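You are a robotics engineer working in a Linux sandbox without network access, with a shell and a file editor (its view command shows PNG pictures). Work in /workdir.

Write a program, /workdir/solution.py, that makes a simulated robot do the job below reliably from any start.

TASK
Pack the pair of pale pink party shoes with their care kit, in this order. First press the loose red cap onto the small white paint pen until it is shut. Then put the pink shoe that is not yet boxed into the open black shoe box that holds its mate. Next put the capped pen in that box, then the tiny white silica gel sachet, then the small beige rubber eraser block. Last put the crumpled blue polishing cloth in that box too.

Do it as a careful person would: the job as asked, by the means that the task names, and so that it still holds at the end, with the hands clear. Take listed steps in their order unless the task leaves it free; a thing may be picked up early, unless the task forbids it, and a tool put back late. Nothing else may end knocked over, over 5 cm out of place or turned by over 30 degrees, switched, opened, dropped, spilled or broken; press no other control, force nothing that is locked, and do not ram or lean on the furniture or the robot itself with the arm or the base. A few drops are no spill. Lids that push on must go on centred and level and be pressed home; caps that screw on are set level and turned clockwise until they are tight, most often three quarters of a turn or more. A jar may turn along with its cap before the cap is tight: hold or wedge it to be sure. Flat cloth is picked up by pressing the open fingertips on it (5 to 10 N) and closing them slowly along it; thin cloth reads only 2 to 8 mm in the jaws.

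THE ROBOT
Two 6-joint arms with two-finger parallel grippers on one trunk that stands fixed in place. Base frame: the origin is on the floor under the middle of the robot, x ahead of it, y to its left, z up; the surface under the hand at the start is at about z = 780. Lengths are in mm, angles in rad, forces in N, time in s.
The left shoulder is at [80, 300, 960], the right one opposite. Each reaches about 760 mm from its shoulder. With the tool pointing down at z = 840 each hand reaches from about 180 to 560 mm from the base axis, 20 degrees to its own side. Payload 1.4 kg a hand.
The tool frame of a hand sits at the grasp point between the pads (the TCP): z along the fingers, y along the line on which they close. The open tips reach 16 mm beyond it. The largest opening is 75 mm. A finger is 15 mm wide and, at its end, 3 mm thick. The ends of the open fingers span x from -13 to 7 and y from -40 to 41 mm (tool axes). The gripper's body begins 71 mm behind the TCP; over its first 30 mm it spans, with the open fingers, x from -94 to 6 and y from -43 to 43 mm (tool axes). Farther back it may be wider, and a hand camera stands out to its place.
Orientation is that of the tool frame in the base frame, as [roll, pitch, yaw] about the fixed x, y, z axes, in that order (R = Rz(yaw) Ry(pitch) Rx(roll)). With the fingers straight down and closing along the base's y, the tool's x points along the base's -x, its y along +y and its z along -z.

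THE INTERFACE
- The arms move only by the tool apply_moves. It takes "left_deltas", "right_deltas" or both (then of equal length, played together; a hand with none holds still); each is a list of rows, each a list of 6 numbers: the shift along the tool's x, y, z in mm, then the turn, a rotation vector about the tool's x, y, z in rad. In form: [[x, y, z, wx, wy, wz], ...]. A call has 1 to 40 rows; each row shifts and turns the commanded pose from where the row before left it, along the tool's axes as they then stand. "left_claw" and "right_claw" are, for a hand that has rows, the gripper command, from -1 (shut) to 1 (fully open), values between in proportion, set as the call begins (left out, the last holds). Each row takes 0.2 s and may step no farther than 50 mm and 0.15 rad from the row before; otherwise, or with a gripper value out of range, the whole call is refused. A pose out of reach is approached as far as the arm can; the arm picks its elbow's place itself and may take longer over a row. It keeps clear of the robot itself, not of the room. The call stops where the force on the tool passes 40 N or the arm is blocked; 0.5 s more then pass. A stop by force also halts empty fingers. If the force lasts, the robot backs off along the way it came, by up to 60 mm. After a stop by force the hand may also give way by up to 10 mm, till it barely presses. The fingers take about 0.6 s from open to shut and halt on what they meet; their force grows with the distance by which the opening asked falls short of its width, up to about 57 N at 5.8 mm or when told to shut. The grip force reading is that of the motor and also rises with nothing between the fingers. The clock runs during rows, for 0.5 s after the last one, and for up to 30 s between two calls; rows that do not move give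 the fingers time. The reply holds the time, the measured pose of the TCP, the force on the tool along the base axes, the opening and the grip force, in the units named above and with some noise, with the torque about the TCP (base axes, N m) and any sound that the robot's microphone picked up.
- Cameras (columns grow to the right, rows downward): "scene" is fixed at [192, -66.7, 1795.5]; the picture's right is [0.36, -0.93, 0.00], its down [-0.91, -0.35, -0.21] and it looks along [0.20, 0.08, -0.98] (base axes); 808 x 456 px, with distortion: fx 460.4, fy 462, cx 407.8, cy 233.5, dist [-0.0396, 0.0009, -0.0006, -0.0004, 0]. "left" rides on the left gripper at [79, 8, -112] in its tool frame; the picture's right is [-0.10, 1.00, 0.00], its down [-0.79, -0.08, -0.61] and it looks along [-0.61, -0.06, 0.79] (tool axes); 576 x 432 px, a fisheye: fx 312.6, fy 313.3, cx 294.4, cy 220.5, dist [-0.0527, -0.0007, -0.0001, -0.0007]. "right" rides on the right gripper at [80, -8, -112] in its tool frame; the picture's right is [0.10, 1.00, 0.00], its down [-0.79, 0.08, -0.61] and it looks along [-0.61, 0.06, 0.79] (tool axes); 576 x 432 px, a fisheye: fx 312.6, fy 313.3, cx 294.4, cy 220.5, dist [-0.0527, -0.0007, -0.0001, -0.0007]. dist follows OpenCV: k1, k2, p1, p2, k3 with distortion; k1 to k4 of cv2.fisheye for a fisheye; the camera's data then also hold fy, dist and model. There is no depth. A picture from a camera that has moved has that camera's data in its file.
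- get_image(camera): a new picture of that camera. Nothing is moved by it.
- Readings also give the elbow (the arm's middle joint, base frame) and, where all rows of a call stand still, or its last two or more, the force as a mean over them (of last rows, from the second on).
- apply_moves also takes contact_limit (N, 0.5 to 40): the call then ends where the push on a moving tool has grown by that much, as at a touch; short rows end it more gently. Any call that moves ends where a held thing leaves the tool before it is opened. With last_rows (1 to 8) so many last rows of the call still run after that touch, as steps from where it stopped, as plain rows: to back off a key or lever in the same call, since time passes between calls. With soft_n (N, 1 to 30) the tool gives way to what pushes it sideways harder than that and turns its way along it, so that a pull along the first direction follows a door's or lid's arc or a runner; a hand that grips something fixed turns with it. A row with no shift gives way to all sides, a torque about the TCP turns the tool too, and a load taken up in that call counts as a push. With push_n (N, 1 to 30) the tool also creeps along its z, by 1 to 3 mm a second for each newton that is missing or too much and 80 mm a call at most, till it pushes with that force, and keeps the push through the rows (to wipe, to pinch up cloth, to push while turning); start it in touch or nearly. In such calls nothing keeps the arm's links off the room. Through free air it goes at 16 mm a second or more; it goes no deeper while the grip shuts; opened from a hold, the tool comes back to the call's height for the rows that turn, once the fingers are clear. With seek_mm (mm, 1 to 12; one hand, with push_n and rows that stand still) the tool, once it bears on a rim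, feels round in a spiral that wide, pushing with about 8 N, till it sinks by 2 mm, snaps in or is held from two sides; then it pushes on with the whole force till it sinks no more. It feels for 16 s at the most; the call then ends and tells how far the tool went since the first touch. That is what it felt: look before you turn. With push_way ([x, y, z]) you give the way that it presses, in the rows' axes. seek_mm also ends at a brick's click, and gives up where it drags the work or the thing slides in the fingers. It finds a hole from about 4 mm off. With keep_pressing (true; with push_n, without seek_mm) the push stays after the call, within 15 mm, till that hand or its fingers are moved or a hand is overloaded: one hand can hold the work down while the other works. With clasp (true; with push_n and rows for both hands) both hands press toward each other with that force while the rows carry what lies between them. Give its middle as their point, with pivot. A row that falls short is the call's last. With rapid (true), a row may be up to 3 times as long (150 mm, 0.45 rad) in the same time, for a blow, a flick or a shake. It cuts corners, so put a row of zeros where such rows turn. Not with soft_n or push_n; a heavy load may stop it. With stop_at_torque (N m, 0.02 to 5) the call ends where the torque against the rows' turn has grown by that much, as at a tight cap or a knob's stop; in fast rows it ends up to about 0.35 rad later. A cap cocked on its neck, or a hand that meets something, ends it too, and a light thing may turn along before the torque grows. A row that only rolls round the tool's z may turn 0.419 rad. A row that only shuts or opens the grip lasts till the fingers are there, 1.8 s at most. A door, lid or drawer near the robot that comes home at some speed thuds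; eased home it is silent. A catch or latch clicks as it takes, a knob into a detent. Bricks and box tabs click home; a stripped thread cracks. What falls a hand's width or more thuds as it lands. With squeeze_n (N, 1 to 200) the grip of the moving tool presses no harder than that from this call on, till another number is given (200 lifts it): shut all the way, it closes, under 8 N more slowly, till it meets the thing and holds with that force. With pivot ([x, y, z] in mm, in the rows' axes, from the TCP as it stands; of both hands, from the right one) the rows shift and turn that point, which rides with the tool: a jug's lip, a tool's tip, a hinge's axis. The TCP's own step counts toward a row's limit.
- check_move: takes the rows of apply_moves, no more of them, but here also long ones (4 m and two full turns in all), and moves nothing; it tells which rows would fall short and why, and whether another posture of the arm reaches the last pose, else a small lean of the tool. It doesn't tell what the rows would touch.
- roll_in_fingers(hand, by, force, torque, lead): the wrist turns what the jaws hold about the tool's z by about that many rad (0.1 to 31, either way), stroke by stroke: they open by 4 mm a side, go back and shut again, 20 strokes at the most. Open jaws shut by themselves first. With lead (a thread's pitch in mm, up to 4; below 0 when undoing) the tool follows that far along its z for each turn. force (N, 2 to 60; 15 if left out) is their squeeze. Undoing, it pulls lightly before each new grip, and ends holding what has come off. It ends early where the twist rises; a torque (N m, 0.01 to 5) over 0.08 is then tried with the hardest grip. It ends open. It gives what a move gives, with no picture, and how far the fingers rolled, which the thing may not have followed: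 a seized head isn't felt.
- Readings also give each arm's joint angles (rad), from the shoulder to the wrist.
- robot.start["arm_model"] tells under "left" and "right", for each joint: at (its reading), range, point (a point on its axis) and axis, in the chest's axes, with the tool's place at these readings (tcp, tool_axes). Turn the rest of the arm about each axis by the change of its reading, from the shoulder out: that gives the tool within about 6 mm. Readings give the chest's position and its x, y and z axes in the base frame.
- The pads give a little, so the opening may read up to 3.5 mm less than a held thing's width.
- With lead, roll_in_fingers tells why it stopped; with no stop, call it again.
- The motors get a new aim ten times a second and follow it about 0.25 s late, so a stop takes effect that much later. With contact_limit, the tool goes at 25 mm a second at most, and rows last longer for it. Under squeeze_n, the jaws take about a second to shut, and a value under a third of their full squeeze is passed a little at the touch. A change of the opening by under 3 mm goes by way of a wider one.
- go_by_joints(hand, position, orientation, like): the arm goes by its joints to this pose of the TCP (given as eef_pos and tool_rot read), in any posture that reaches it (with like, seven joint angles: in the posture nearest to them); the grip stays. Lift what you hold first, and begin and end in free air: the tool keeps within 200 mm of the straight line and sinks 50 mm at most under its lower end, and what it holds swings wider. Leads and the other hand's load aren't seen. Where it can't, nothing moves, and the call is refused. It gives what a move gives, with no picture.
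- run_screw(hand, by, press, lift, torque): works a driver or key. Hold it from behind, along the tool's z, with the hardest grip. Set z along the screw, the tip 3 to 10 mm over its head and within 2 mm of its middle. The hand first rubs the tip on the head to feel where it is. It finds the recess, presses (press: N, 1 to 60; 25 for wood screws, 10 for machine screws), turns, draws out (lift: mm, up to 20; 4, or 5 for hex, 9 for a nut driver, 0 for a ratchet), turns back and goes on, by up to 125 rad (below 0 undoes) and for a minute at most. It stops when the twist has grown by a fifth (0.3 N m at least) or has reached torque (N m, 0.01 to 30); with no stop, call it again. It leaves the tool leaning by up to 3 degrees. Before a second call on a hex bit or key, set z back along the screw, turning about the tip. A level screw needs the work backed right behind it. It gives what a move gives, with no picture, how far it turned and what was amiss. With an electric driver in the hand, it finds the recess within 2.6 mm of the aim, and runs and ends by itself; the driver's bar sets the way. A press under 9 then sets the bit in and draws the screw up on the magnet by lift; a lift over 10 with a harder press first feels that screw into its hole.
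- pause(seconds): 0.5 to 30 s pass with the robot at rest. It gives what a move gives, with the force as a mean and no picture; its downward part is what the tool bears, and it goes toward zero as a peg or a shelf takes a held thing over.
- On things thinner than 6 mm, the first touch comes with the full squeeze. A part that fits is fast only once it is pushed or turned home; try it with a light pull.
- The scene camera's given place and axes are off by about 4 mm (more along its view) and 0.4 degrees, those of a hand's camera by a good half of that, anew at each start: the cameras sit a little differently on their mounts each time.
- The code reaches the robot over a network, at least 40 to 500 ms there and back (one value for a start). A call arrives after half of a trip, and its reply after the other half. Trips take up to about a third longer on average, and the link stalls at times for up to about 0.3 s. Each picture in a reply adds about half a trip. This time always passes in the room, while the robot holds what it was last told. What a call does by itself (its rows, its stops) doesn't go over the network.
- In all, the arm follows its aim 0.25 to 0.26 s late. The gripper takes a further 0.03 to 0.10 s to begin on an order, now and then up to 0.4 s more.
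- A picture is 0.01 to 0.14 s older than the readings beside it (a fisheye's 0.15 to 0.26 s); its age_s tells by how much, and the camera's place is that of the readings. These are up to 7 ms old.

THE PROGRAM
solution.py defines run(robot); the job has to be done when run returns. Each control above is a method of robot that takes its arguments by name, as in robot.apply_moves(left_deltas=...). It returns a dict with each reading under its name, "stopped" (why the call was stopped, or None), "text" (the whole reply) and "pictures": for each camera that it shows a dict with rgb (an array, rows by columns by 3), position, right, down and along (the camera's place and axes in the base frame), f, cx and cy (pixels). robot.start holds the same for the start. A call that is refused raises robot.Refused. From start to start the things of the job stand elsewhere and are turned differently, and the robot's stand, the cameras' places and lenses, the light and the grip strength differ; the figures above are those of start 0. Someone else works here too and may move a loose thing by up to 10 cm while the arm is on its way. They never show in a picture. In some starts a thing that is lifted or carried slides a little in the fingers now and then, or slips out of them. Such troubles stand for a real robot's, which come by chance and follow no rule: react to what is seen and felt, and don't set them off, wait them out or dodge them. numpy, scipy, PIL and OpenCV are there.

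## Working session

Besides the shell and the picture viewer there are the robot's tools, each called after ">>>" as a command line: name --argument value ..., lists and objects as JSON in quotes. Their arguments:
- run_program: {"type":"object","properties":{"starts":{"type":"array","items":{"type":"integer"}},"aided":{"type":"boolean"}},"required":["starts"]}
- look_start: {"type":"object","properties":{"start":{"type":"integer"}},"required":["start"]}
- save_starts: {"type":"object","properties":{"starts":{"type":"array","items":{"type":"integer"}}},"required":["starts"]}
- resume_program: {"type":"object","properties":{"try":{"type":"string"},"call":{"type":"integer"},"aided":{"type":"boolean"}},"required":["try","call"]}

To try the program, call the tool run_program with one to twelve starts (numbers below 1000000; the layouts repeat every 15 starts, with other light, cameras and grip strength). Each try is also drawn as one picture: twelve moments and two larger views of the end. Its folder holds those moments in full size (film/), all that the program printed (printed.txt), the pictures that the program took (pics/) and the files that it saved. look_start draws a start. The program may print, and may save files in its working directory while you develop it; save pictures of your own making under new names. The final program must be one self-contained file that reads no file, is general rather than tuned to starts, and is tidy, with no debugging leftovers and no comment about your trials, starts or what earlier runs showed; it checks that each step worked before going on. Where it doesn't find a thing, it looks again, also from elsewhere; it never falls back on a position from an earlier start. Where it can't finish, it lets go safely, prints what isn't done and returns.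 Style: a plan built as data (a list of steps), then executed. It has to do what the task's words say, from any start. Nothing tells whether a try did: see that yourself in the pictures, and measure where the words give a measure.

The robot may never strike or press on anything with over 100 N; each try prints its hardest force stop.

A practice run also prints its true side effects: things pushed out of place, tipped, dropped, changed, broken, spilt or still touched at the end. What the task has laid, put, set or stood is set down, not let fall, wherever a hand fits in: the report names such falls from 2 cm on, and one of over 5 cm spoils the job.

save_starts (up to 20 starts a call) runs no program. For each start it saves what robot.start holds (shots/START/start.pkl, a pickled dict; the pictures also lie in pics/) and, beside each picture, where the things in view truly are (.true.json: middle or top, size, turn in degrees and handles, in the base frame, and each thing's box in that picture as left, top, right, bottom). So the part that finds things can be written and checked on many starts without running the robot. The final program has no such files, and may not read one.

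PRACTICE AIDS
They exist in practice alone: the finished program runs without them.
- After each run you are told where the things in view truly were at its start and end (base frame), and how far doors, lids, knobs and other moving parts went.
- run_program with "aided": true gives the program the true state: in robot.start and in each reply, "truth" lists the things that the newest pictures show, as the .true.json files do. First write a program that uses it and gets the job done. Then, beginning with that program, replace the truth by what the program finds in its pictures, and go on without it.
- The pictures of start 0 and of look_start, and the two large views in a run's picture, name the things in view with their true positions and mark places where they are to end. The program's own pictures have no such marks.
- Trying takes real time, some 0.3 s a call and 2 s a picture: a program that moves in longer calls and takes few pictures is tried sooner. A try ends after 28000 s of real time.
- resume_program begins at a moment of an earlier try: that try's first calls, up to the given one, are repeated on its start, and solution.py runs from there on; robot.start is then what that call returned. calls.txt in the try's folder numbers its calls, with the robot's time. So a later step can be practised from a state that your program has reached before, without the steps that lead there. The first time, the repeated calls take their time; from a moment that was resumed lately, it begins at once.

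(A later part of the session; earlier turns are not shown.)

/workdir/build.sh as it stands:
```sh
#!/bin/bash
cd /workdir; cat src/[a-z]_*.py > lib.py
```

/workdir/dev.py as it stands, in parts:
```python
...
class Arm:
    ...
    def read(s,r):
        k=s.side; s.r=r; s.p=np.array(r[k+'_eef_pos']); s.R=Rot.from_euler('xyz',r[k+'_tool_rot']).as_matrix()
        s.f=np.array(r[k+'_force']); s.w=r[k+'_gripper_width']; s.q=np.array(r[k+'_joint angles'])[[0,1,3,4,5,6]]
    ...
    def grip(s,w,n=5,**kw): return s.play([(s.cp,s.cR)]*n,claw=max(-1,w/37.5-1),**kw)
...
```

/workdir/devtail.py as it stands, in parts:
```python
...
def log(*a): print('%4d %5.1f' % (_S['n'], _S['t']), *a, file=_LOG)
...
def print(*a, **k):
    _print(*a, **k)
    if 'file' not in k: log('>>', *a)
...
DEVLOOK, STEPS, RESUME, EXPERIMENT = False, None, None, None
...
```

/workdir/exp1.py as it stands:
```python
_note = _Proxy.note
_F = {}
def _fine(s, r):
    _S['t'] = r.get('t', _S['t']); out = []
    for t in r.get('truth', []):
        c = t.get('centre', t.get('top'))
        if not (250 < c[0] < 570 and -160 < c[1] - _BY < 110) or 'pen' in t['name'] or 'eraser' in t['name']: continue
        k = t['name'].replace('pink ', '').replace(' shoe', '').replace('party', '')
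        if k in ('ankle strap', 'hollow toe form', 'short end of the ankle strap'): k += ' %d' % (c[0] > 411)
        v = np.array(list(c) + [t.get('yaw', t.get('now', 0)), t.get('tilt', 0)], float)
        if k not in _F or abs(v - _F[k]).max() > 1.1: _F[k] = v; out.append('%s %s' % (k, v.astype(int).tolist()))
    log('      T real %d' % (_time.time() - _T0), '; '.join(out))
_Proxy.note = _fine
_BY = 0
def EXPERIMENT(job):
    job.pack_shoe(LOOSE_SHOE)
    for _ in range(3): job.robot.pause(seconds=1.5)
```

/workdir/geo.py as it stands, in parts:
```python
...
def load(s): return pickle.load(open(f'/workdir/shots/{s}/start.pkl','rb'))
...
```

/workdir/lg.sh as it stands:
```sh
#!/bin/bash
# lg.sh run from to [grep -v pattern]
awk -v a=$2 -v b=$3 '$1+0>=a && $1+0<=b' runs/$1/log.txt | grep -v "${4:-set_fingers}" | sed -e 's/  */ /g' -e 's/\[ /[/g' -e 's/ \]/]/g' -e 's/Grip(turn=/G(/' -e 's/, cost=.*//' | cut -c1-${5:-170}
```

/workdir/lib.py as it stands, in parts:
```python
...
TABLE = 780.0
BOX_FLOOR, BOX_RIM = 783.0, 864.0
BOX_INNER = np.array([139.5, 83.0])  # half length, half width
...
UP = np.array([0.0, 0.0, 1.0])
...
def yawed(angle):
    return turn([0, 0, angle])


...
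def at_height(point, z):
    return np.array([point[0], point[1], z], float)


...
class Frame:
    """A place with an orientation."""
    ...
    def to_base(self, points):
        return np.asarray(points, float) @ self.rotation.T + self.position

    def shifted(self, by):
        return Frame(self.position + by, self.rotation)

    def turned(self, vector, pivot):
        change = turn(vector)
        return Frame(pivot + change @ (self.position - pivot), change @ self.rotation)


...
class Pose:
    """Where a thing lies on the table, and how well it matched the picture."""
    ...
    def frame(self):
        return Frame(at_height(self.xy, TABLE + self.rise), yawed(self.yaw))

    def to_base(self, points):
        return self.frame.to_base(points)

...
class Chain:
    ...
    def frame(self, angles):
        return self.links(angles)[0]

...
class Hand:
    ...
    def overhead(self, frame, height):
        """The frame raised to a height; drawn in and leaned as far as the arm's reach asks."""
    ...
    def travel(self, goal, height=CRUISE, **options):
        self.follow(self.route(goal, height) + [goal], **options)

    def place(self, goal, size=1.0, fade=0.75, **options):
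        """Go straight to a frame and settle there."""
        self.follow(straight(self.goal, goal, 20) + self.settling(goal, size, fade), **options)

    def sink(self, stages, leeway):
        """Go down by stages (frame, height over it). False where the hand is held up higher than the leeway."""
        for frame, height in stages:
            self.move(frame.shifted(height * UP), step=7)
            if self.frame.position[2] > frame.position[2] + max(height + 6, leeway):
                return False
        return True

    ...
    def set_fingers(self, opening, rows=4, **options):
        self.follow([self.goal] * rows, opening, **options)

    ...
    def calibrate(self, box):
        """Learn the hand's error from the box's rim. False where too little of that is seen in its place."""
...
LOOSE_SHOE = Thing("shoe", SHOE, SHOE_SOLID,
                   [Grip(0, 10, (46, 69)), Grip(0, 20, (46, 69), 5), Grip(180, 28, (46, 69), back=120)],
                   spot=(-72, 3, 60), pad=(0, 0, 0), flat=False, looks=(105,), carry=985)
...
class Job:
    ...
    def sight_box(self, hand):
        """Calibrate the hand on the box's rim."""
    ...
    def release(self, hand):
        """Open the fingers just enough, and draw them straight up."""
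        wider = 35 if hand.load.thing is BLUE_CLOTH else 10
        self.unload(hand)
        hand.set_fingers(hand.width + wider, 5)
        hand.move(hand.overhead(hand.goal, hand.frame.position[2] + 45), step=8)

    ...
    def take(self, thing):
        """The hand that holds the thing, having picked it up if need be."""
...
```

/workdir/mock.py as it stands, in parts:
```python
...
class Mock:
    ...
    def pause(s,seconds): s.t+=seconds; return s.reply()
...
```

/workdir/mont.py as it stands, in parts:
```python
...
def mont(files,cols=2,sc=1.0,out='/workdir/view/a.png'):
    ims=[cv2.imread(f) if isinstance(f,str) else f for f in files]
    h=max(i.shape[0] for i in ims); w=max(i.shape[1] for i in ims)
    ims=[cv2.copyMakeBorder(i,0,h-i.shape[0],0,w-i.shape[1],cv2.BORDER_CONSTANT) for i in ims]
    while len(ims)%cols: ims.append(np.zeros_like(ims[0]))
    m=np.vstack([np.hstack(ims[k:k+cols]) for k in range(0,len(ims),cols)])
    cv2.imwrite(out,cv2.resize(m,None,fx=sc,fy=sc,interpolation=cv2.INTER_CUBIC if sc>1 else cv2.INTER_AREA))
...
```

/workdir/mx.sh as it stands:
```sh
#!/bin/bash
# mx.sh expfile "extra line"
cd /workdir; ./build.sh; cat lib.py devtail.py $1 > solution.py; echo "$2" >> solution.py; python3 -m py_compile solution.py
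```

```bash
cd /workdir; ./lg.sh 030_start51 0 200 "set_fingers\|move r\|travel r\|place r" 400
```

```text
 0 156.3 T real 231 hollow toe form 1 [457, -101, 806, -97, 1]; tissue plug [435, -98, 799, 0, 0]
 69 159.6 T real 238 ankle strap 0 [336, -109, 847, 0, 0]; left ankle chain [355, -119, 831, 0, 0]; short end of the ankle strap 0 [306, -69, 870, 0, 0]
 70 159.6 T real 240 
 70 159.6 calibrate r True [356.5 -215.3 979.1] [-2.9 5.7 0.4] [1.6 -1.3 -2.1]
 71 163.1 T real 247 right [401, -29, 977, 90, 4]; short end of the ankle strap 1 [505, -33, 1011, 0, 0]; ankle strap 1 [522, -5, 957, 0, 0]; right ankle chain [445, -54, 976, -70, 0]; hollow toe form 0 [348, -31, 943, 90, 5]; shoe box [411, -57, 822, -92, 0]
 72 163.1 T real 250 ankle strap 1 [517, -9, 957, 0, 0]
 72 163.1 calibrate r False [486. -15.2 982.5] [-2.9 5.7 0.4] [1.6 -1.3 -2.1]
 73 166.5 T real 262 right [401, -29, 935, 90, 5]; short end of the ankle strap 1 [505, -34, 968, 0, 0]; ankle strap 1 [519, -11, 914, 0, 0]; right ankle chain [444, -55, 934, -70, 0]; hollow toe form 0 [348, -31, 902, 90, 5]; tissue paper [390, -53, 794, 0, 0]
 74 168.4 T real 273 right [402, -28, 912, 90, 5]; short end of the ankle strap 1 [505, -33, 945, 0, 0]; ankle strap 1 [520, -8, 890, 0, 0]; right ankle chain [445, -54, 910, -70, 0]; hollow toe form 1 [456, -101, 806, -95, 1]; hollow toe form 0 [348, -30, 879, 90, 5]
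 75 170.1 T real 290 right [401, -29, 892, 90, 5]; short end of the ankle strap 1 [504, -34, 925, 0, 0]; ankle strap 1 [519, -9, 870, 0, 0]; right ankle chain [444, -55, 891, -70, 0]; hollow toe form 1 [455, -101, 806, -93, 1]; tissue plug [433, -99, 799, 0, 0]; tissue paper [389, -55, 794, 0, 0]; hollow toe form 0 [347, -31, 859, 90, 5]; left [401, -98, 838, -93, 0]
 76 171.7 T real 304 right [401, -29, 872, 90, 5]; short end of the ankle strap 1 [504, -34, 906, 0, 0]; ankle strap 1 [519, -9, 852, 0, 0]; right ankle chain [443, -55, 871, -70, 0]; left [401, -100, 838, -92, 0]; hollow toe form 0 [347, -31, 838, 90, 5]
 77 173.4 T real 314 right [401, -28, 858, 87, 5]; short end of the ankle strap 1 [504, -37, 892, 0, 0]; ankle strap 1 [520, -13, 838, 0, 0]; right ankle chain [443, -56, 857, -70, 0]; tissue paper [389, -54, 791, 0, 0]; hollow toe form 0 [348, -28, 824, 87, 5]
 78 175.0 T real 332 right [401, -27, 847, 87, 5]; short end of the ankle strap 1 [504, -37, 882, 0, 0]; ankle strap 1 [521, -12, 828, 0, 0]; right ankle chain [443, -55, 846, -70, 0]; hollow toe form 1 [455, -103, 806, -93, 1]; hollow toe form 0 [348, -27, 813, 87, 5]
 78 175.0 sink True
 78 175.0 release shoe [413.3 -11.9 790.6]
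 79 176.9 T real 379 right [403, -31, 844, 90, 6]; short end of the ankle strap 1 [508, -36, 872, 0, 0]; ankle strap 1 [525, -5, 823, 0, 0]; right ankle chain [448, -62, 839, -8, 0]; hollow toe form 1 [456, -108, 807, -95, 1]; shoe box [410, -60, 823, -93, 0]; tissue plug [407, -94, 810, 0, 0]; tissue paper [388, -58, 791, 0, 0]; left [404, -104, 839, -92, 0]; hollow toe form 0 [348, -32, 814, 88,
 80 179.3 T real 458 right [382, -34, 843, 98, 8]; short end of the ankle strap 1 [485, -33, 870, 0, 0]; ankle strap 1 [509, -4, 824, 0, 0]; right ankle chain [430, -57, 832, 5, 0]; hollow toe form 1 [445, -95, 807, -90, 1]; shoe box [391, -50, 823, -88, 1]; tissue plug [396, -87, 807, 0, 0]; tissue paper [371, -50, 792, 0, 0]; left [388, -96, 840, -88, 1]
 81 181.7 T real 527 right [377, -34, 843, 98, 8]; short end of the ankle strap 1 [481, -36, 870, 0, 0]; ankle strap 1 [511, -12, 824, 0, 0]; right ankle chain [426, -57, 831, 7, 0]; shoe box [388, -51, 823, -88, 1]; tissue plug [400, -88, 805, 0, 0]; tissue paper [368, -49, 792, 0, 0]; left [386, -95, 839, -88, 1]
 82 184.0 T real 589 right [371, -31, 842, 100, 8]; short end of the ankle strap 1 [475, -28, 870, 0, 0]; ankle strap 1 [503, -4, 823, 0, 0]; right ankle chain [421, -52, 831, 8, 0]; hollow toe form 1 [444, -86, 807, -86, 1]; tissue plug [415, -82, 801, 0, 0]; shoe box [383, -45, 823, -85, 1]; tissue paper [362, -45, 792, 0, 0]; left [385, -91, 839, -85, 1]
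 83 186.3 T real 662 right [368, -32, 842, 101, 7]; short end of the ankle strap 1 [471, -29, 870, 0, 0]; ankle strap 1 [507, -12, 823, 0, 0]; right ankle chain [418, -53, 831, 8, 0]; hollow toe form 1 [443, -86, 807, -84, 1]; tissue plug [417, -81, 801, 0, 0]; shoe box [382, -47, 823, -85, 1]; tissue paper [361, -47, 792, 0, 0]
```

```bash
cd /workdir; python3 - <<'E'
s=open('exp1.py').read()
s=s[:s.index('def EXPERIMENT')].replace("        if k in ('ankle strap'", "        if k not in ('right', 'left', 'shoe box', 'box', 'tissue plug', 'right ankle chain'): continue\n        if k in ('ankle strap'")
s+='''
LANE, PITCH, AHEAD, DEEP, YAW = 0, 0, 0, 0, 0
def EXPERIMENT(self):
    thing = LOOSE_SHOE
    hand, mate = self.take(thing), self.shoes[0]
    side, facing = -np.sign(mate.y), 1 if hand.load.grip.turn == 0 else -1
    alongside = facing * np.cos(mate.yaw) > 0
    lane = (mate.y + side * (38 + BOX_INNER[1])) / 2 - side * (6 if alongside else 4) + LANE
    resting = Pose(4 + AHEAD, lane, (np.pi if facing < 0 else 0) + np.radians(YAW))
    shoe = self.box.frame @ Frame(at_height(resting.xy, BOX_FLOOR - TABLE - DEEP), yawed(resting.yaw))
    goal = shoe @ hand.load.frame.inverse
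    goal = goal.turned(-np.radians(PITCH) * shoe.rotation[:, 1], shoe.to_base([-90, 0, 0]))
    self.sight_box(hand)
    inward = goal.turned(-side * facing * np.radians(5 if alongside else 3) * UP, goal.position)
    hand.travel(hand.overhead(inward, thing.carry), thing.carry)
    hand.calibrate(self.box)
    hand.place(inward.shifted(105 * UP))
    hand.sink(((inward, 80), (inward, 60), (inward, 40), (goal, 20), (goal, 0)), 28)
    t = _time.time(); self.release(hand); log('RELEASE took %d' % (_time.time() - t))
    if _time.time() - t < 80: t = _time.time(); self.robot.pause(seconds=2); log('PAUSE took %d' % (_time.time() - t))
'''
open('exp1.py','w').write(s)
E
./mx.sh exp1.py "RESUME=('029_start51',68); PITCH=5"
```

```text
(no output)
```

>>> resume_program --try "029_start51" --call 68 --aided true

```text
start 51: the program ran to its end; ended at 182 s after 13 calls; force stops 0; side effects: shoe right is still touched; picture: runs/031_start51/film.png
truly, at the start (base frame, mm): paint pen middle [345.0, 138.0, 786.0], turned -88.0 degrees; right party shoe middle [399.0, -249.0, 836.0], turned 88.0 degrees; open shoe box top [411.0, -57.0, 783.0], turned -92.0 degrees; silica gel sachet middle [328.0, 201.0, 781.0], turned 96.0 degrees; crepe eraser middle [378.0, 83.0, 788.0], turned 160.0 degrees; polishing cloth middle [700.0, -207.0, 788.0], its own corners [[702.0, -128.0, 803.0], [617.0, -239.0, 781.0], [664.0, -252.0, 791.0], [763.0, -201.0, 799.0]], 94% lying open; pink right shoe ankle chain middle [444.0, -281.0, 831.0], turned to 0.0 degrees (shut -70.0, open 70.0); short end of the ankle strap middle [499.0, -263.0, 871.0]; shoe brush middle [372.0, -379.0, 796.0], turned 19.0 degrees; hollow toe form middle [346.0, -247.0, 801.0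], turned 88.0 degrees; ankle strap middle [501.0, -233.0, 827.0]; worn insole middle [398.0, -413.0, 790.0], its own corners [[316.0, -395.0, 793.0], [298.0, -439.0, 790.0], [489.0, -403.0, 791.0], [494.0, -385.0, 786.0]], 100% lying open; foam half insole middle [523.0, -295.0, 784.0], its own corners [[474.0, -261.0, 783.0], [454.0, -299.0, 784.0], [575.0, -330.0, 784.0], [589.0, -292.0, 784.0]], 100% lying open; suede brush middle [464.0, -436.0, 790.0], turned 16.0 degrees; pink left shoe ankle chain middle [355.0, -119.0, 831.0], turned to 0.0 degrees (shut -70.0, open 70.0); ankle strap middle [336.0, -109.0, 847.0]
truly, at the end (base frame, mm): paint pen middle [419.0, 126.0, 787.0], turned 94.0 degrees; right party shoe middle [407.0, -34.0, 845.0], turned 90.0 degrees; open shoe box top [411.0, -57.0, 783.0], turned -92.0 degrees; silica gel sachet middle [328.0, 201.0, 781.0], turned 96.0 degrees; crepe eraser middle [378.0, 83.0, 788.0], turned 160.0 degrees; polishing cloth middle [700.0, -207.0, 788.0], its own corners [[702.0, -128.0, 803.0], [617.0, -239.0, 781.0], [664.0, -252.0, 791.0], [763.0, -201.0, 799.0]], 94% lying open; short end of the ankle strap middle [518.0, -42.0, 870.0]; ankle strap middle [538.0, -3.0, 831.0]; pink right shoe ankle chain middle [451.0, -65.0, 833.0], turned to 9.5 degrees (shut -70.0, open 70.0); hollow toe form middle [455.0, -102.0, 806.0], turned -93.0 degrees; shoe box middle [411.0, -57.0, 822.0], turned -92.0 degrees; lid of the front GOLD EU 36 box middle [339.0, 502.0, 938.0], turned -89.0 degrees; tissue plug middle [433.0, -99.0, 799.0]; tissue paper middle [388.0, -54.0, 791.0], its own corners [[275.0, 26.0, 805.0], [274.0, -137.0, 784.0], [537.0, -136.0, 791.0], [440.0, 26.0, 826.0]], 94% lying open; left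 party shoe middle [401.0, -99.0, 838.0], turned -93.0 degrees; shoe box middle [339.0, 502.0, 910.0], turned -89.0 degrees
truly, parts that move: pink right shoe ankle chain turns from -70 (shut) to 70 (open) degrees: 0 at the start, -70 to 9.6 on the way, 9.5 at the end; pink left shoe ankle chain turns from -70 (shut) to 70 (open) degrees: 0 at the start, 0 to 0 on the way, 0 at the end
```

```bash
cd /workdir; ./lg.sh 031_start51 75 200 "travel r\|place r" 200
```

```text
 75 170.3 T real 61 right ankle chain [449, -54, 894, -70, 0]; tissue plug [433, -99, 799, 0, 0]
 75 170.3 move r [490.8 -15. 895.9] lag [-1.4 -0.4 -9.9] [-0.8 0.9 -0.2] w 56.4
 76 171.9 T real 75 right ankle chain [448, -55, 872, -70, 0]
 76 171.9 move r [490.4 -15.7 874.2] lag [-1.8 -1.1 -11.6] [-0.8 0.9 -0.3] w 56.4
 77 173.6 T real 91 right ankle chain [448, -54, 860, -70, 0]
 77 173.6 move r [491.1 -16.2 862.4] lag [-1.1 -1.6 -3.4] [-0.6 0.3 0.3] w 56.4
 78 175.3 T real 103 right ankle chain [447, -55, 845, -70, 0]
 78 175.3 move r [490.2 -16.9 847.] lag [-2. -2.3 1.2] [-0.4 0.1 0.2] w 56.4
 78 175.3 sink True
 78 175.3 release shoe [412.8 -12.3 792.1]
 79 177.2 T real 114 right ankle chain [452, -62, 835, -9, 0]
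 79 177.2 set_fingers r [490.9 -17. 846.9] lag [-1.3 -2.4 1.1] [-0.2 0.1 0.2] w 66.4
 80 179.4 T real 127 right ankle chain [451, -65, 833, 9, 0]
 80 179.4 move r [490.7 -16.3 883.9] lag [-1.5 -1.7 -8.] [-0.7 0.8 0.2] w 66.4
 80 179.4 RELEASE took 23
 81 182.3 T real 134 
 81 182.3 PAUSE took 7
```

```bash
cd /workdir; sed -i "s/.replace('party', '')/.replace('party', '').strip()/" exp1.py; ./mx.sh exp1.py "RESUME=('029_start51',68); PITCH=5; LANE=-4"
```

```text
(no output)
```

>>> resume_program --try "029_start51" --call 68 --aided true

```text
start 51: the program ran to its end; ended at 180 s after 12 calls; force stops 0; side effects: none; picture: runs/032_start51/film.png
truly, at the start (base frame, mm): paint pen middle [345.0, 138.0, 786.0], turned -88.0 degrees; right party shoe middle [399.0, -249.0, 836.0], turned 88.0 degrees; open shoe box top [411.0, -57.0, 783.0], turned -92.0 degrees; silica gel sachet middle [328.0, 201.0, 781.0], turned 96.0 degrees; crepe eraser middle [378.0, 83.0, 788.0], turned 160.0 degrees; polishing cloth middle [700.0, -207.0, 788.0], its own corners [[702.0, -128.0, 803.0], [617.0, -239.0, 781.0], [664.0, -252.0, 791.0], [763.0, -201.0, 799.0]], 94% lying open; pink right shoe ankle chain middle [444.0, -281.0, 831.0], turned to 0.0 degrees (shut -70.0, open 70.0); short end of the ankle strap middle [499.0, -263.0, 871.0]; shoe brush middle [372.0, -379.0, 796.0], turned 19.0 degrees; hollow toe form middle [346.0, -247.0, 801.0], turned 88.0 degrees; ankle strap middle [501.0, -233.0, 827.0]; worn insole middle [398.0, -413.0, 790.0], its own corners [[316.0, -395.0, 793.0], [298.0, -439.0, 790.0], [489.0, -403.0, 791.0], [494.0, -385.0, 786.0]], 100% lying open; foam half insole middle [523.0, -295.0, 784.0],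 its own corners [[474.0, -261.0, 783.0], [454.0, -299.0, 784.0], [575.0, -330.0, 784.0], [589.0, -292.0, 784.0]], 100% lying open; suede brush middle [464.0, -436.0, 790.0], turned 16.0 degrees; pink left shoe ankle chain middle [355.0, -119.0, 831.0], turned to 0.0 degrees (shut -70.0, open 70.0); ankle strap middle [336.0, -109.0, 847.0]
truly, at the end (base frame, mm): paint pen middle [419.0, 126.0, 787.0], turned 94.0 degrees; right party shoe middle [398.0, -33.0, 845.0], turned 97.0 degrees; open shoe box top [409.0, -51.0, 785.0], turned -90.0 degrees; silica gel sachet middle [328.0, 201.0, 781.0], turned 96.0 degrees; crepe eraser middle [378.0, 83.0, 788.0], turned 160.0 degrees; polishing cloth middle [700.0, -207.0, 788.0], its own corners [[702.0, -128.0, 803.0], [617.0, -239.0, 781.0], [664.0, -252.0, 791.0], [763.0, -201.0, 799.0]], 94% lying open; short end of the ankle strap middle [501.0, -44.0, 868.0]; ankle strap middle [526.0, -12.0, 821.0]; pink right shoe ankle chain middle [446.0, -56.0, 829.0], turned to 14.7 degrees (shut -70.0, open 70.0); hollow toe form middle [463.0, -95.0, 808.0], turned -92.0 degrees; tissue plug middle [449.0, -96.0, 801.0]; shoe box middle [409.0, -51.0, 824.0], turned -90.0 degrees; lid of the front GOLD EU 36 box middle [339.0, 502.0, 938.0], turned -89.0 degrees; tissue paper middle [388.0, -48.0, 793.0], its own corners [[273.0, 29.0, 807.0], [279.0, -134.0, 789.0], [539.0, -126.0, 788.0], [437.0, 33.0, 832.0]], 94% lying open; shoe box middle [339.0, 502.0, 910.0], turned -89.0 degrees; left party shoe middle [403.0, -93.0, 840.0], turned -92.0 degrees
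truly, parts that move: pink right shoe ankle chain turns from -70 (shut) to 70 (open) degrees: 0 at the start, -70 to 14.7 on the way, 14.7 at the end; pink left shoe ankle chain turns from -70 (shut) to 70 (open) degrees: 0 at the start, 0 to 0 on the way, 0 at the end
```

```bash
cd /workdir; ./mx.sh exp1.py "RESUME=('029_start51',68); PITCH=0; LANE=7"
```

```text
(no output)
```

>>> resume_program --try "029_start51" --call 68 --aided true

```text
start 51: the program ran to its end; ended at 180 s after 12 calls; force stops 0; side effects: none; picture: runs/033_start51/film.png
truly, at the start (base frame, mm): paint pen middle [345.0, 138.0, 786.0], turned -88.0 degrees; right party shoe middle [399.0, -249.0, 836.0], turned 88.0 degrees; open shoe box top [411.0, -57.0, 783.0], turned -92.0 degrees; silica gel sachet middle [328.0, 201.0, 781.0], turned 96.0 degrees; crepe eraser middle [378.0, 83.0, 788.0], turned 160.0 degrees; polishing cloth middle [700.0, -207.0, 788.0], its own corners [[702.0, -128.0, 803.0], [617.0, -239.0, 781.0], [664.0, -252.0, 791.0], [763.0, -201.0, 799.0]], 94% lying open; pink right shoe ankle chain middle [444.0, -281.0, 831.0], turned to 0.0 degrees (shut -70.0, open 70.0); short end of the ankle strap middle [499.0, -263.0, 871.0]; shoe brush middle [372.0, -379.0, 796.0], turned 19.0 degrees; hollow toe form middle [346.0, -247.0, 801.0], turned 88.0 degrees; ankle strap middle [501.0, -233.0, 827.0]; worn insole middle [398.0, -413.0, 790.0], its own corners [[316.0, -395.0, 793.0], [298.0, -439.0, 790.0], [489.0, -403.0, 791.0], [494.0, -385.0, 786.0]], 100% lying open; foam half insole middle [523.0, -295.0, 784.0], its own corners [[474.0, -261.0, 783.0], [454.0, -299.0, 784.0], [575.0, -330.0, 784.0], [589.0, -292.0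, 784.0]], 100% lying open; suede brush middle [464.0, -436.0, 790.0], turned 16.0 degrees; pink left shoe ankle chain middle [355.0, -119.0, 831.0], turned to 0.0 degrees (shut -70.0, open 70.0); ankle strap middle [336.0, -109.0, 847.0]
truly, at the end (base frame, mm): paint pen middle [419.0, 126.0, 787.0], turned 94.0 degrees; right party shoe middle [384.0, -31.0, 844.0], turned 95.0 degrees; open shoe box top [400.0, -52.0, 784.0], turned -88.0 degrees; silica gel sachet middle [328.0, 201.0, 781.0], turned 96.0 degrees; crepe eraser middle [378.0, 83.0, 788.0], turned 160.0 degrees; polishing cloth middle [700.0, -207.0, 788.0], its own corners [[702.0, -128.0, 803.0], [617.0, -239.0, 781.0], [664.0, -252.0, 791.0], [763.0, -201.0, 799.0]], 94% lying open; short end of the ankle strap middle [487.0, -43.0, 870.0]; ankle strap middle [510.0, -7.0, 824.0]; pink right shoe ankle chain middle [431.0, -57.0, 831.0], turned to 13.3 degrees (shut -70.0, open 70.0); hollow toe form middle [458.0, -98.0, 808.0], turned -93.0 degrees; tissue plug middle [443.0, -91.0, 801.0]; shoe box middle [399.0, -52.0, 824.0], turned -88.0 degrees; lid of the front GOLD EU 36 box middle [339.0, 502.0, 938.0], turned -89.0 degrees; tissue paper middle [377.0, -52.0, 792.0], its own corners [[259.0, 24.0, 806.0], [266.0, -139.0, 785.0], [528.0, -127.0, 795.0], [422.0, 32.0, 833.0]], 94% lying open; left party shoe middle [398.0, -94.0, 840.0], turned -93.0 degrees; shoe box middle [339.0, 502.0, 910.0], turned -89.0 degrees
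truly, parts that move: pink right shoe ankle chain turns from -70 (shut) to 70 (open) degrees: 0 at the start, -70 to 13.7 on the way, 13.3 at the end; pink left shoe ankle chain turns from -70 (shut) to 70 (open) degrees: 0 at the start, 0 to 0 on the way, 0 at the end
```

```bash
cd /workdir; ./mx.sh exp1.py "RESUME=('029_start54',119); PITCH=5; _BY=50"
```

```text
(no output)
```

>>> resume_program --try "029_start54" --call 119 --aided true

```text
start 54: the program ran to its end; ended at 274 s after 13 calls; force stops 0; side effects: none; picture: runs/034_start54/film.png
truly, at the start (base frame, mm): paint pen middle [345.0, 188.0, 786.0], turned -88.0 degrees; right party shoe middle [344.0, -153.0, 834.0], turned 88.0 degrees; open shoe box top [411.0, -7.0, 783.0], turned -92.0 degrees; silica gel sachet middle [585.0, 283.0, 781.0], turned -39.0 degrees; crepe eraser middle [525.0, 199.0, 788.0], turned -23.0 degrees; polishing cloth middle [700.0, -157.0, 788.0], its own corners [[702.0, -78.0, 803.0], [617.0, -189.0, 781.0], [664.0, -202.0, 791.0], [763.0, -151.0, 799.0]], 94% lying open; shoe brush middle [372.0, -328.0, 796.0], turned 20.0 degrees; worn insole middle [398.0, -363.0, 790.0], its own corners [[316.0, -345.0, 793.0], [298.0, -389.0, 790.0], [489.0, -353.0, 791.0], [494.0, -335.0, 786.0]], 100% lying open; pink right shoe ankle chain middle [388.0, -185.0, 827.0], turned to 0.0 degrees (shut -70.0, open 70.0); short end of the ankle strap middle [445.0, -168.0, 866.0]; suede brush middle [464.0, -386.0, 790.0], turned 16.0 degrees; foam half insole middle [503.0, -246.0, 784.0], its own corners [[454.0, -213.0, 784.0], [434.0, -250.0, 784.0], [555.0, -281.0, 784.0], [569.0, -243.0, 784.0]], 100% lying open; ankle strap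 middle [412.0, -133.0, 841.0]; pen cap middle [310.0, 171.0, 796.0], turned -90.0 degrees; hollow toe form middle [291.0, -151.0, 801.0], turned 88.0 degrees; shoe box lid middle [382.0, -514.0, 850.0], turned -95.0 degrees
truly, at the end (base frame, mm): paint pen middle [350.0, 174.0, 787.0], turned 99.0 degrees; right party shoe middle [412.0, 28.0, 850.0], turned 85.0 degrees; open shoe box top [411.0, -7.0, 783.0], turned -92.0 degrees; silica gel sachet middle [585.0, 283.0, 781.0], turned -39.0 degrees; crepe eraser middle [525.0, 199.0, 788.0], turned -23.0 degrees; polishing cloth middle [700.0, -157.0, 788.0], its own corners [[702.0, -78.0, 803.0], [617.0, -189.0, 781.0], [664.0, -202.0, 791.0], [763.0, -151.0, 799.0]], 94% lying open; short end of the ankle strap middle [528.0, 0.0, 869.0]; pink right shoe ankle chain middle [454.0, -6.0, 842.0], turned to -4.6 degrees (shut -70.0, open 70.0); ankle strap middle [539.0, 49.0, 826.0]; hollow toe form middle [451.0, -47.0, 806.0], turned -94.0 degrees; shoe box middle [411.0, -7.0, 822.0], turned -92.0 degrees; tissue plug middle [429.0, -45.0, 799.0]; tissue paper middle [388.0, -2.0, 791.0], its own corners [[279.0, 77.0, 817.0], [273.0, -84.0, 784.0], [535.0, -85.0, 790.0], [437.0, 76.0, 831.0]], 94% lying open; left party shoe middle [397.0, -43.0, 838.0], turned -94.0 degrees; hollow toe form middle [353.0, 31.0, 825.0], turned 85.0 degrees; pink left shoe ankle chain middle [350.0, -70.0, 831.0], turned to 1.9 degrees (shut -70.0, open 70.0)
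truly, parts that move: pink right shoe ankle chain turns from -70 (shut) to 70 (open) degrees: 0 at the start, -70 to 15.1 on the way, -4.6 at the end; pink left shoe ankle chain turns from -70 (shut) to 70 (open) degrees: 0 at the start, 0 to 1.9 on the way, 1.9 at the end
```

```bash
cd /workdir; for r in 032_start51 033_start51; do ./lg.sh $r 76 200 "travel r\|place r\|sink\|set_f" 200; echo; done;  ./lg.sh 034_start54 127 200 "travel r\|place r\|sink\|set_f" 200
```

```text
 76 172.0 T real 69 right [408, -27, 884, 90, 6]; right ankle chain [450, -53, 879, -70, 0]; tissue plug [433, -99, 799, 0, 0]; left [402, -97, 838, -95, 0]
 76 172.0 move r [491. -18.6 878.5] lag [-1.1 0. -7.3] [-0.7 0.8 -0.3] w 56.4
 77 173.7 T real 83 right [408, -24, 868, 88, 5]; right ankle chain [449, -52, 863, -70, 0]
 77 173.7 move r [491. -19.5 862.9] lag [-1.1 -0.9 -2.9] [-0.5 0.3 0.3] w 56.4
 78 175.3 T real 107 right [407, -25, 852, 88, 5]; right ankle chain [449, -53, 848, -70, 0]; shoe box [413, -62, 823, -94, 0]; tissue plug [438, -112, 803, 0, 0]; left [398, -105, 840, -94, 1]
 78 175.3 move r [491. -20.5 847.3] lag [-1.1 -1.9 1.5] [-0.4 -0. 0.3] w 56.4
 78 175.3 release shoe [413.7 -16. 792.3]
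 79 177.2 T real 159 right [406, -33, 846, 93, 13]; right ankle chain [452, -57, 831, -9, 0]; shoe box [413, -57, 823, -92, 0]; tissue plug [449, -104, 802, 0, 0]; left [404, -95, 841, -94, 3]
 80 179.5 T real 222 right [398, -35, 845, 96, 15]; right ankle chain [445, -59, 828, 13, 0]; tissue plug [449, -99, 800, 0, 0]; shoe box [409, -52, 823, -91, 0]; left [403, -95, 839, -93, 1]
 80 179.5 move r [492. -18.4 888.9] lag [-0.1 0.2 -2.8] [-0.3 0.5 0.2] w 66.4
 80 179.5 RELEASE took 114

 76 171.9 T real 63 right [400, -23, 871, 90, 6]; right ankle chain [443, -49, 870, -70, 0]
 76 171.9 move r [484.8 -8.6 876.8] lag [-2.2 -1.2 -7.7] [-0.7 0.9 -0.3] w 56.4
 77 173.6 T real 73 right [400, -22, 858, 88, 6]; right ankle chain [443, -49, 858, -70, 0]
 77 173.6 move r [484.6 -10. 864.1] lag [-2.4 -2.6 -0.4] [-0.5 0.4 0.7] w 56.4
 78 175.2 T real 83 right [400, -21, 848, 88, 5]; right ankle chain [443, -48, 847, -70, 0]; left [402, -98, 838, -95, 0]
 78 175.2 move r [485.1 -9.1 853.1] lag [-1.9 -1.7 8.6] [0.1 -0. 0.7] w 56.4
 78 175.2 release shoe [412.9 -4.7 791.6]
 79 177.1 T real 114 right [390, -25, 844, 96, 9]; right ankle chain [438, -50, 831, 13, 0]; tissue plug [441, -96, 800, 0, 0]; shoe box [404, -51, 823, -88, 0]; left [401, -92, 839, -92, 0]
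 80 179.6 T real 167 right [386, -32, 844, 95, 10]; right ankle chain [433, -58, 831, 13, 0]; tissue plug [443, -93, 800, 0, 0]; shoe box [401, -53, 823, -89, 1]; left [400, -96, 840, -93, 1]
 80 179.6 move r [484.3 -8.4 881.5] lag [-2.7 -1. -11.8] [-0.5 1.1 0.5] w 66.4
 80 179.6 RELEASE took 84

 127 264.6 T real 391 right [414, 20, 898, 91, 12]; right ankle chain [456, -6, 887, -70, 0]; tissue plug [431, -41, 801, 0, 0]; left [399, -37, 839, -93, 3]
 127 264.6 move r [475.9 23.9 881.5] lag [-6.4 -4.5 -1.7] [-0.6 0.3 -0.5] w 57.4
 128 266.2 T real 407 right [416, 22, 884, 89, 14]; right ankle chain [456, -5, 871, -70, 0]; tissue plug [430, -40, 799, 0, 0]; left [399, -39, 838, -94, 0]
 128 266.2 move r [476.2 23.3 863.4] lag [-6.1 -5.1 0.2] [-0.3 0.3 0.3] w 57.4
 129 267.6 T real 420 right [417, 23, 869, 89, 14]; right ankle chain [457, -4, 856, -70, 0]
 129 267.6 move r [477.9 24.1 849.3] lag [-4.4 -4.3 6.1] [0. -0.2 0.1] w 57.4
 129 267.6 release shoe [400.9 30.1 796.7]
 130 269.3 T real 438 right [412, 28, 850, 85, 9]; right ankle chain [454, -6, 842, -1, 0]; tissue plug [429, -45, 799, 0, 0]; left [397, -43, 838, -94, 0]
 131 271.4 T real 442 right ankle chain [454, -6, 842, -4, 0]
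 131 271.4 move r [478.4 24.9 894.] lag [-3.9 -3.5 4.2] [0.4 -0.5 0.3] w 67.3
 131 271.4 RELEASE took 22
 132 274.1 T real 445 
 132 274.1 PAUSE took 2
```

```bash
cd /workdir; python3 - <<'E'
s=open('exp1.py').read()
s=s.replace("        if k not in ('right',", "        if k in ('ankle strap', 'tissue paper') and c[0] > 380 and _S['n'] >= RESUME[1] + 5: out.append('%s %s' % (k, np.array(t['corners']).astype(int).tolist()[k[0] == 't' and 2:]))\n        if k not in ('right',")
s=s.replace("'tissue plug', 'right ankle chain'","")
s=s.replace("t = _time.time(); self.release(hand);","t = _time.time(); hand.set_fingers(hand.width + 10, 5);").replace("if _time.time() - t < 80:","if _time.time() - t < 22:")
open('exp1.py','w').write(s)
E
./mx.sh exp1.py "RESUME=('029_start51',68); PITCH=2; AHEAD=12; LANE=4"
python3 - <<'E'
import json,glob
for n in range(15):
    d=json.load(open(glob.glob(f'/workdir/shots/{n}/pics/*scene.true.json')[0])); d=d if isinstance(d,list) else d.get('things',d)
    import numpy as np
    sh=[t for t in d if t['name']=='right party shoe'][0]; a=np.radians(sh['yaw']+90); R=np.array([[np.cos(a),np.sin(a),0],[-np.sin(a),np.cos(a),0],[0,0,1]])
    for t in d:
        if t['name']=='ankle strap' and np.hypot(*np.subtract(t['centre'],sh['centre'])[:2])<115 and abs(t['centre'][1]-sh['centre'][1])<45: print(n,sh['yaw'],((np.array(t['corners']+[t['centre']])-[*sh['centre'][:2],780])@R.T).astype(int).tolist())
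    for t in d:
        if t['name']=='tissue paper': print('   ',t)
E
```

```text
0 95.0 [[-118, -4, 110], [-116, -17, 103], [-3, -8, 20], [0, -3, 18], [-66, -21, 61]]
1 -103.0 [[0, -5, 18], [-120, -4, 110], [-117, -17, 103], [-4, -9, 19], [-66, -21, 61]]
2 -103.0 [[0, -5, 18], [-120, -4, 110], [-117, -17, 103], [-4, -9, 19], [-66, -21, 61]]
3 89.0 [[-118, -5, 110], [-115, -18, 103], [-3, -8, 20], [0, -4, 18], [-66, -22, 61]]
4 -98.0 [[-39, -31, 3], [-120, -5, 110], [-117, -20, 77], [-39, -31, 3], [-97, -23, 43]]
5 92.0 [[-119, -3, 110], [-115, -17, 103], [-4, -8, 20], [0, -4, 18], [-66, -21, 61]]
6 88.0 [[-117, -21, 77], [-49, -21, 2], [-49, -21, 2], [-117, -6, 116], [-101, -19, 47]]
7 82.0 [[-117, -18, 102], [-4, -15, 20], [0, -11, 19], [-120, -5, 110], [-68, -24, 60]]
8 99.0 [[-119, -3, 110], [-116, -17, 103], [-4, -8, 20], [0, -3, 18], [-67, -20, 61]]
9 88.0 [[-119, -5, 110], [-116, -19, 103], [-4, -9, 20], [0, -5, 18], [-67, -22, 61]]
10 -84.0 [[-3, -9, 19], [0, -5, 18], [-119, -5, 110], [-115, -19, 103], [-66, -22, 61]]
11 89.0 [[-118, -6, 110], [-115, -19, 103], [-3, -9, 20], [0, -3, 18], [-66, -22, 61]]
12 -103.0 [[0, -5, 18], [-120, -4, 110], [-117, -17, 103], [-4, -9, 19], [-66, -21, 61]]
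13 -92.0 [[0, -4, 18], [-119, -4, 110], [-117, -18, 103], [-4, -8, 20], [-68, -21, 61]]
14 -103.0 [[0, -5, 18], [-120, -4, 110], [-117, -17, 103], [-4, -9, 19], [-66, -21, 61]]
```

>>> resume_program --try "029_start51" --call 68 --aided true

```text
start 51: the program ran to its end; ended at 180 s after 12 calls; force stops 0; side effects: none; picture: runs/035_start51/film.png
truly, at the start (base frame, mm): paint pen middle [345.0, 138.0, 786.0], turned -88.0 degrees; right party shoe middle [399.0, -249.0, 836.0], turned 88.0 degrees; open shoe box top [411.0, -57.0, 783.0], turned -92.0 degrees; silica gel sachet middle [328.0, 201.0, 781.0], turned 96.0 degrees; crepe eraser middle [378.0, 83.0, 788.0], turned 160.0 degrees; polishing cloth middle [700.0, -207.0, 788.0], its own corners [[702.0, -128.0, 803.0], [617.0, -239.0, 781.0], [664.0, -252.0, 791.0], [763.0, -201.0, 799.0]], 94% lying open; pink right shoe ankle chain middle [444.0, -281.0, 831.0], turned to 0.0 degrees (shut -70.0, open 70.0); short end of the ankle strap middle [499.0, -263.0, 871.0]; shoe brush middle [372.0, -379.0, 796.0], turned 19.0 degrees; hollow toe form middle [346.0, -247.0, 801.0], turned 88.0 degrees; ankle strap middle [501.0, -233.0, 827.0]; worn insole middle [398.0, -413.0, 790.0], its own corners [[316.0, -395.0, 793.0], [298.0, -439.0, 790.0], [489.0, -403.0, 791.0], [494.0, -385.0, 786.0]], 100% lying open; foam half insole middle [523.0, -295.0, 784.0], its own corners [[474.0, -261.0, 783.0], [454.0, -299.0, 784.0], [575.0, -330.0, 784.0], [589.0, -292.0, 784.0]], 100% lying open; suede brush middle [464.0, -436.0, 790.0], turned 16.0 degrees; pink left shoe ankle chain middle [355.0, -119.0, 831.0], turned to 0.0 degrees (shut -70.0, open 70.0); ankle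 strap middle [336.0, -109.0, 847.0]
truly, at the end (base frame, mm): paint pen middle [419.0, 126.0, 787.0], turned 94.0 degrees; right party shoe middle [416.0, -26.0, 845.0], turned 89.0 degrees; open shoe box top [411.0, -57.0, 783.0], turned -92.0 degrees; silica gel sachet middle [328.0, 201.0, 781.0], turned 96.0 degrees; crepe eraser middle [378.0, 83.0, 788.0], turned 160.0 degrees; polishing cloth middle [700.0, -207.0, 788.0], its own corners [[702.0, -128.0, 803.0], [617.0, -239.0, 781.0], [664.0, -252.0, 791.0], [763.0, -201.0, 799.0]], 94% lying open; ankle strap middle [520.0, -3.0, 829.0]; short end of the ankle strap middle [519.0, -41.0, 869.0]; pink right shoe ankle chain middle [460.0, -56.0, 835.0], turned to -11.4 degrees (shut -70.0, open 70.0); hollow toe form middle [456.0, -105.0, 806.0], turned -97.0 degrees; shoe box middle [411.0, -57.0, 822.0], turned -92.0 degrees; tissue plug middle [434.0, -101.0, 799.0]; lid of the front GOLD EU 36 box middle [339.0, 502.0, 938.0], turned -89.0 degrees; tissue paper middle [390.0, -56.0, 790.0], its own corners [[279.0, 28.0, 804.0], [274.0, -136.0, 784.0], [536.0, -143.0, 784.0], [439.0, 26.0, 819.0]], 94% lying open; left party shoe middle [403.0, -98.0, 838.0], turned -97.0 degrees; hollow toe form middle [360.0, -25.0, 816.0], turned 89.0 degrees
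truly, parts that move: pink right shoe ankle chain turns from -70 (shut) to 70 (open) degrees: 0 at the start, -70 to 0 on the way, -11.4 at the end; pink left shoe ankle chain turns from -70 (shut) to 70 (open) degrees: 0 at the start, 0 to 0 on the way, 0 at the end
```

```bash
cd /workdir; ./lg.sh 035_start51 73 200 "travel r\|place r\|sink\|set_f\|move r" 260
```

```text
 73 166.9 T real 42 right [416, -25, 937, 90, 5]; ankle strap [[536, -15, 991], [537, 9, 833], [537, 9, 839], [536, -15, 991]]
 74 168.8 T real 49 right [415, -25, 909, 90, 5]; ankle strap [[536, -14, 962], [534, -1, 880], [533, -1, 810], [536, -14, 962]]; tissue paper [[277, 28, 811], [274, -133, 784]]
 75 170.4 T real 65 right [415, -25, 890, 90, 5]; ankle strap [[535, -15, 942], [532, 10, 857], [531, 10, 845], [535, -15, 942]]; tissue paper [[276, 27, 810], [274, -134, 784]]
 76 172.1 T real 87 right [414, -25, 871, 90, 5]; ankle strap [[535, -10, 925], [514, 12, 836], [510, 12, 813], [535, -15, 925]]; tissue paper [[274, 25, 807], [274, -137, 784]]; left [403, -97, 838, -95, 0]
 77 173.8 T real 104 right [415, -23, 861, 88, 5]; ankle strap [[537, -5, 786], [507, 5, 824], [503, 4, 807], [535, -18, 916]]; tissue paper [[277, 25, 812], [274, -137, 784]]
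 78 175.4 T real 122 right [414, -23, 848, 88, 4]; ankle strap [[537, -5, 786], [498, 5, 803], [497, 4, 797], [534, -18, 903]]; tissue paper [[274, -135, 784], [536, -143, 784]]; left [403, -98, 838, -97, 0]
 79 177.3 T real 133 right [416, -26, 845, 89, 4]; ankle strap [[538, -3, 786], [495, 1, 793], [493, 0, 798], [539, -24, 893]]; tissue paper [[279, 28, 804], [274, -136, 784]]
 79 177.3 RELEASE took 11
 80 180.1 T real 137 ankle strap [[538, -3, 786], [495, 1, 793], [493, 0, 798], [539, -24, 893]]; tissue paper [[279, 28, 804], [274, -136, 784]]
 80 180.1 PAUSE took 4
```

```bash
cd /workdir; ./mx.sh exp1.py "RESUME=('029_start51',68)"
```

```text
(no output)
```

>>> resume_program --try "029_start51" --call 68 --aided true

```text
start 51: the program ran to its end; ended at 180 s after 12 calls; force stops 0; side effects: shoe right strap is still touched; picture: runs/036_start51/film.png
truly, at the start (base frame, mm): paint pen middle [345.0, 138.0, 786.0], turned -88.0 degrees; right party shoe middle [399.0, -249.0, 836.0], turned 88.0 degrees; open shoe box top [411.0, -57.0, 783.0], turned -92.0 degrees; silica gel sachet middle [328.0, 201.0, 781.0], turned 96.0 degrees; crepe eraser middle [378.0, 83.0, 788.0], turned 160.0 degrees; polishing cloth middle [700.0, -207.0, 788.0], its own corners [[702.0, -128.0, 803.0], [617.0, -239.0, 781.0], [664.0, -252.0, 791.0], [763.0, -201.0, 799.0]], 94% lying open; pink right shoe ankle chain middle [444.0, -281.0, 831.0], turned to 0.0 degrees (shut -70.0, open 70.0); short end of the ankle strap middle [499.0, -263.0, 871.0]; shoe brush middle [372.0, -379.0, 796.0], turned 19.0 degrees; hollow toe form middle [346.0, -247.0, 801.0], turned 88.0 degrees; ankle strap middle [501.0, -233.0, 827.0]; worn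 insole middle [398.0, -413.0, 790.0], its own corners [[316.0, -395.0, 793.0], [298.0, -439.0, 790.0], [489.0, -403.0, 791.0], [494.0, -385.0, 786.0]], 100% lying open; foam half insole middle [523.0, -295.0, 784.0], its own corners [[474.0, -261.0, 783.0], [454.0, -299.0, 784.0], [575.0, -330.0, 784.0], [589.0, -292.0, 784.0]], 100% lying open; suede brush middle [464.0, -436.0, 790.0], turned 16.0 degrees; pink left shoe ankle chain middle [355.0, -119.0, 831.0], turned to 0.0 degrees (shut -70.0, open 70.0); ankle strap middle [336.0, -109.0, 847.0]
truly, at the end (base frame, mm): paint pen middle [419.0, 126.0, 787.0], turned 94.0 degrees; right party shoe middle [404.0, -31.0, 844.0], turned 91.0 degrees; open shoe box top [411.0, -57.0, 783.0], turned -92.0 degrees; silica gel sachet middle [328.0, 201.0, 781.0], turned 96.0 degrees; crepe eraser middle [378.0, 83.0, 788.0], turned 160.0 degrees; polishing cloth middle [700.0, -207.0, 788.0], its own corners [[702.0, -128.0, 803.0], [617.0, -239.0, 781.0], [664.0, -252.0, 791.0], [763.0, -201.0, 799.0]], 94% lying open; short end of the ankle strap middle [508.0, -38.0, 870.0]; ankle strap middle [510.0, 2.0, 830.0]; pink right shoe ankle chain middle [449.0, -61.0, 835.0], turned to 1.8 degrees (shut -70.0, open 70.0); hollow toe form middle [453.0, -101.0, 806.0], turned -91.0 degrees; shoe box middle [411.0, -57.0, 822.0], turned -92.0 degrees; tissue plug middle [431.0, -98.0, 799.0]; tissue paper middle [388.0, -52.0, 790.0], its own corners [[275.0, 28.0, 809.0], [273.0, -133.0, 784.0], [536.0, -135.0, 790.0], [438.0, 26.0, 828.0]], 94% lying open; lid of the front GOLD EU 36 box middle [339.0, 502.0, 938.0], turned -89.0 degrees; left party shoe middle [399.0, -99.0, 838.0], turned -91.0 degrees; hollow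 toe form middle [348.0, -31.0, 813.0], turned 91.0 degrees
truly, parts that move: pink right shoe ankle chain turns from -70 (shut) to 70 (open) degrees: 0 at the start, -70 to 5.9 on the way, 1.8 at the end; pink left shoe ankle chain turns from -70 (shut) to 70 (open) degrees: 0 at the start, 0 to 0 on the way, 0 at the end
```

```bash
cd /workdir; ./lg.sh 036_start51 73 200 "travel r\|place r\|sink\|set_f\|move r" 260; python3 - <<'E'
import cv2,glob; from mont import mont
ims=[cv2.imread(f) for f in ['runs/029_start51/pics/083_right.png','runs/029_start54/pics/089_right.png','runs/029_start54/pics/140_right.png']]
mont(ims,3)
E
```

```text
 73 166.5 T real 40 right [402, -30, 931, 91, 6]; ankle strap [[523, 1, 837], [523, 1, 837], [519, -18, 989], [519, -18, 989]]; tissue paper [[273, 26, 811], [273, -135, 784]]
 74 168.4 T real 65 right [402, -29, 908, 91, 6]; ankle strap [[519, -17, 966], [520, -3, 814], [520, -3, 814], [519, -17, 966]]; tissue paper [[273, 26, 811], [273, -136, 784]]
 75 170.1 T real 79 right [401, -30, 888, 91, 6]; ankle strap [[518, -18, 946], [517, 1, 859], [517, 1, 853], [518, -18, 946]]; tissue paper [[273, 26, 810], [273, -136, 784]]; left [399, -98, 838, -92, 0]
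 76 171.7 T real 93 right [401, -29, 871, 90, 5]; ankle strap [[518, -18, 931], [512, 15, 812], [512, 15, 823], [518, -18, 931]]; tissue paper [[273, 26, 810], [273, -136, 784]]; left [399, -101, 838, -91, 0]
 77 173.4 T real 106 right [400, -28, 857, 88, 6]; ankle strap [[518, -21, 917], [501, 20, 814], [501, 20, 808], [518, -21, 917]]; tissue paper [[274, 28, 806], [273, -136, 784]]
 78 175.0 T real 118 right [401, -28, 846, 88, 5]; ankle strap [[526, -6, 786], [491, 9, 816], [487, 8, 805], [519, -22, 905]]; tissue paper [[275, 30, 803], [273, -133, 785]]; left [399, -99, 838, -91, 0]
 79 176.9 T real 129 right [404, -31, 844, 91, 3]; ankle strap [[526, -18, 895], [490, 15, 811], [486, 13, 800], [526, -23, 894]]; tissue paper [[275, 28, 809], [273, -133, 784]]
 79 176.9 RELEASE took 11
 80 179.7 T real 138 ankle strap [[526, -18, 895], [490, 15, 811], [486, 14, 800], [526, -24, 894]]; tissue paper [[275, 28, 809], [273, -133, 784]]
 80 179.7 PAUSE took 8
```

View /workdir/view/a.png

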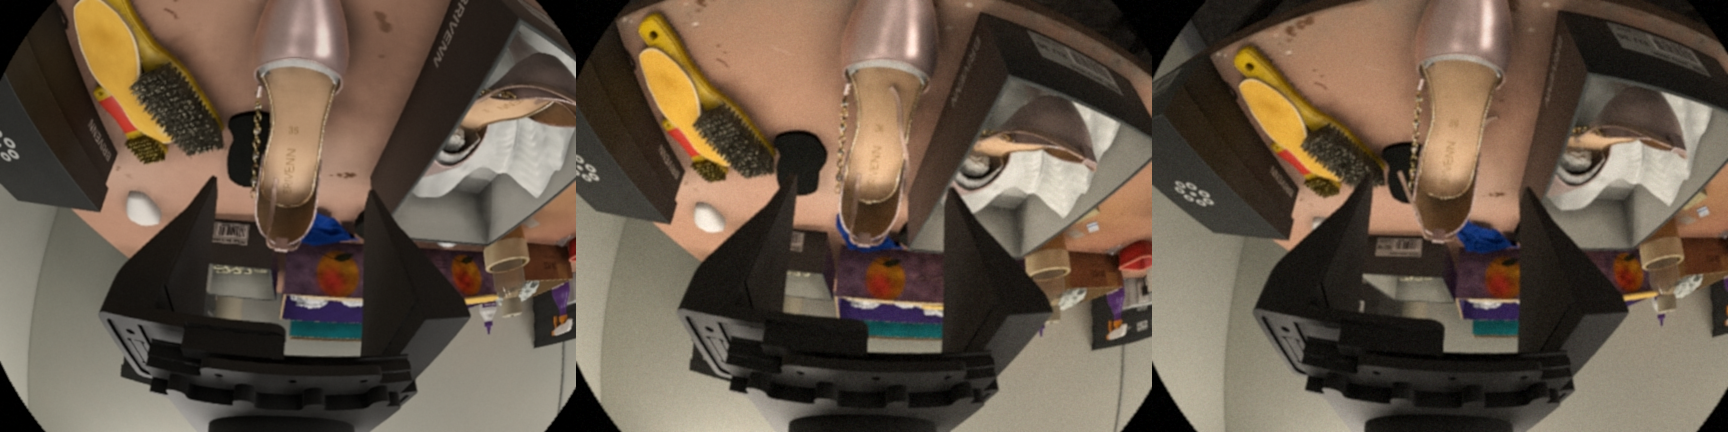

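```bash
cd /workdir; sed -i "s/out.append('%s %s' % (k, np.array(t\['corners'\]).astype(int).tolist()\[k\[0\] == 't' and 2:\]))/out.append('%s %s' % (k[:6], np.array(t['corners'] + [c]).astype(int).tolist()))/; s/if k in ('ankle strap', 'tissue paper') and/if k in ('ankle strap',) and/" exp1.py; ./mx.sh exp1.py "RESUME=('029_start51',68); LANE=7"
```

```text
(no output)
```

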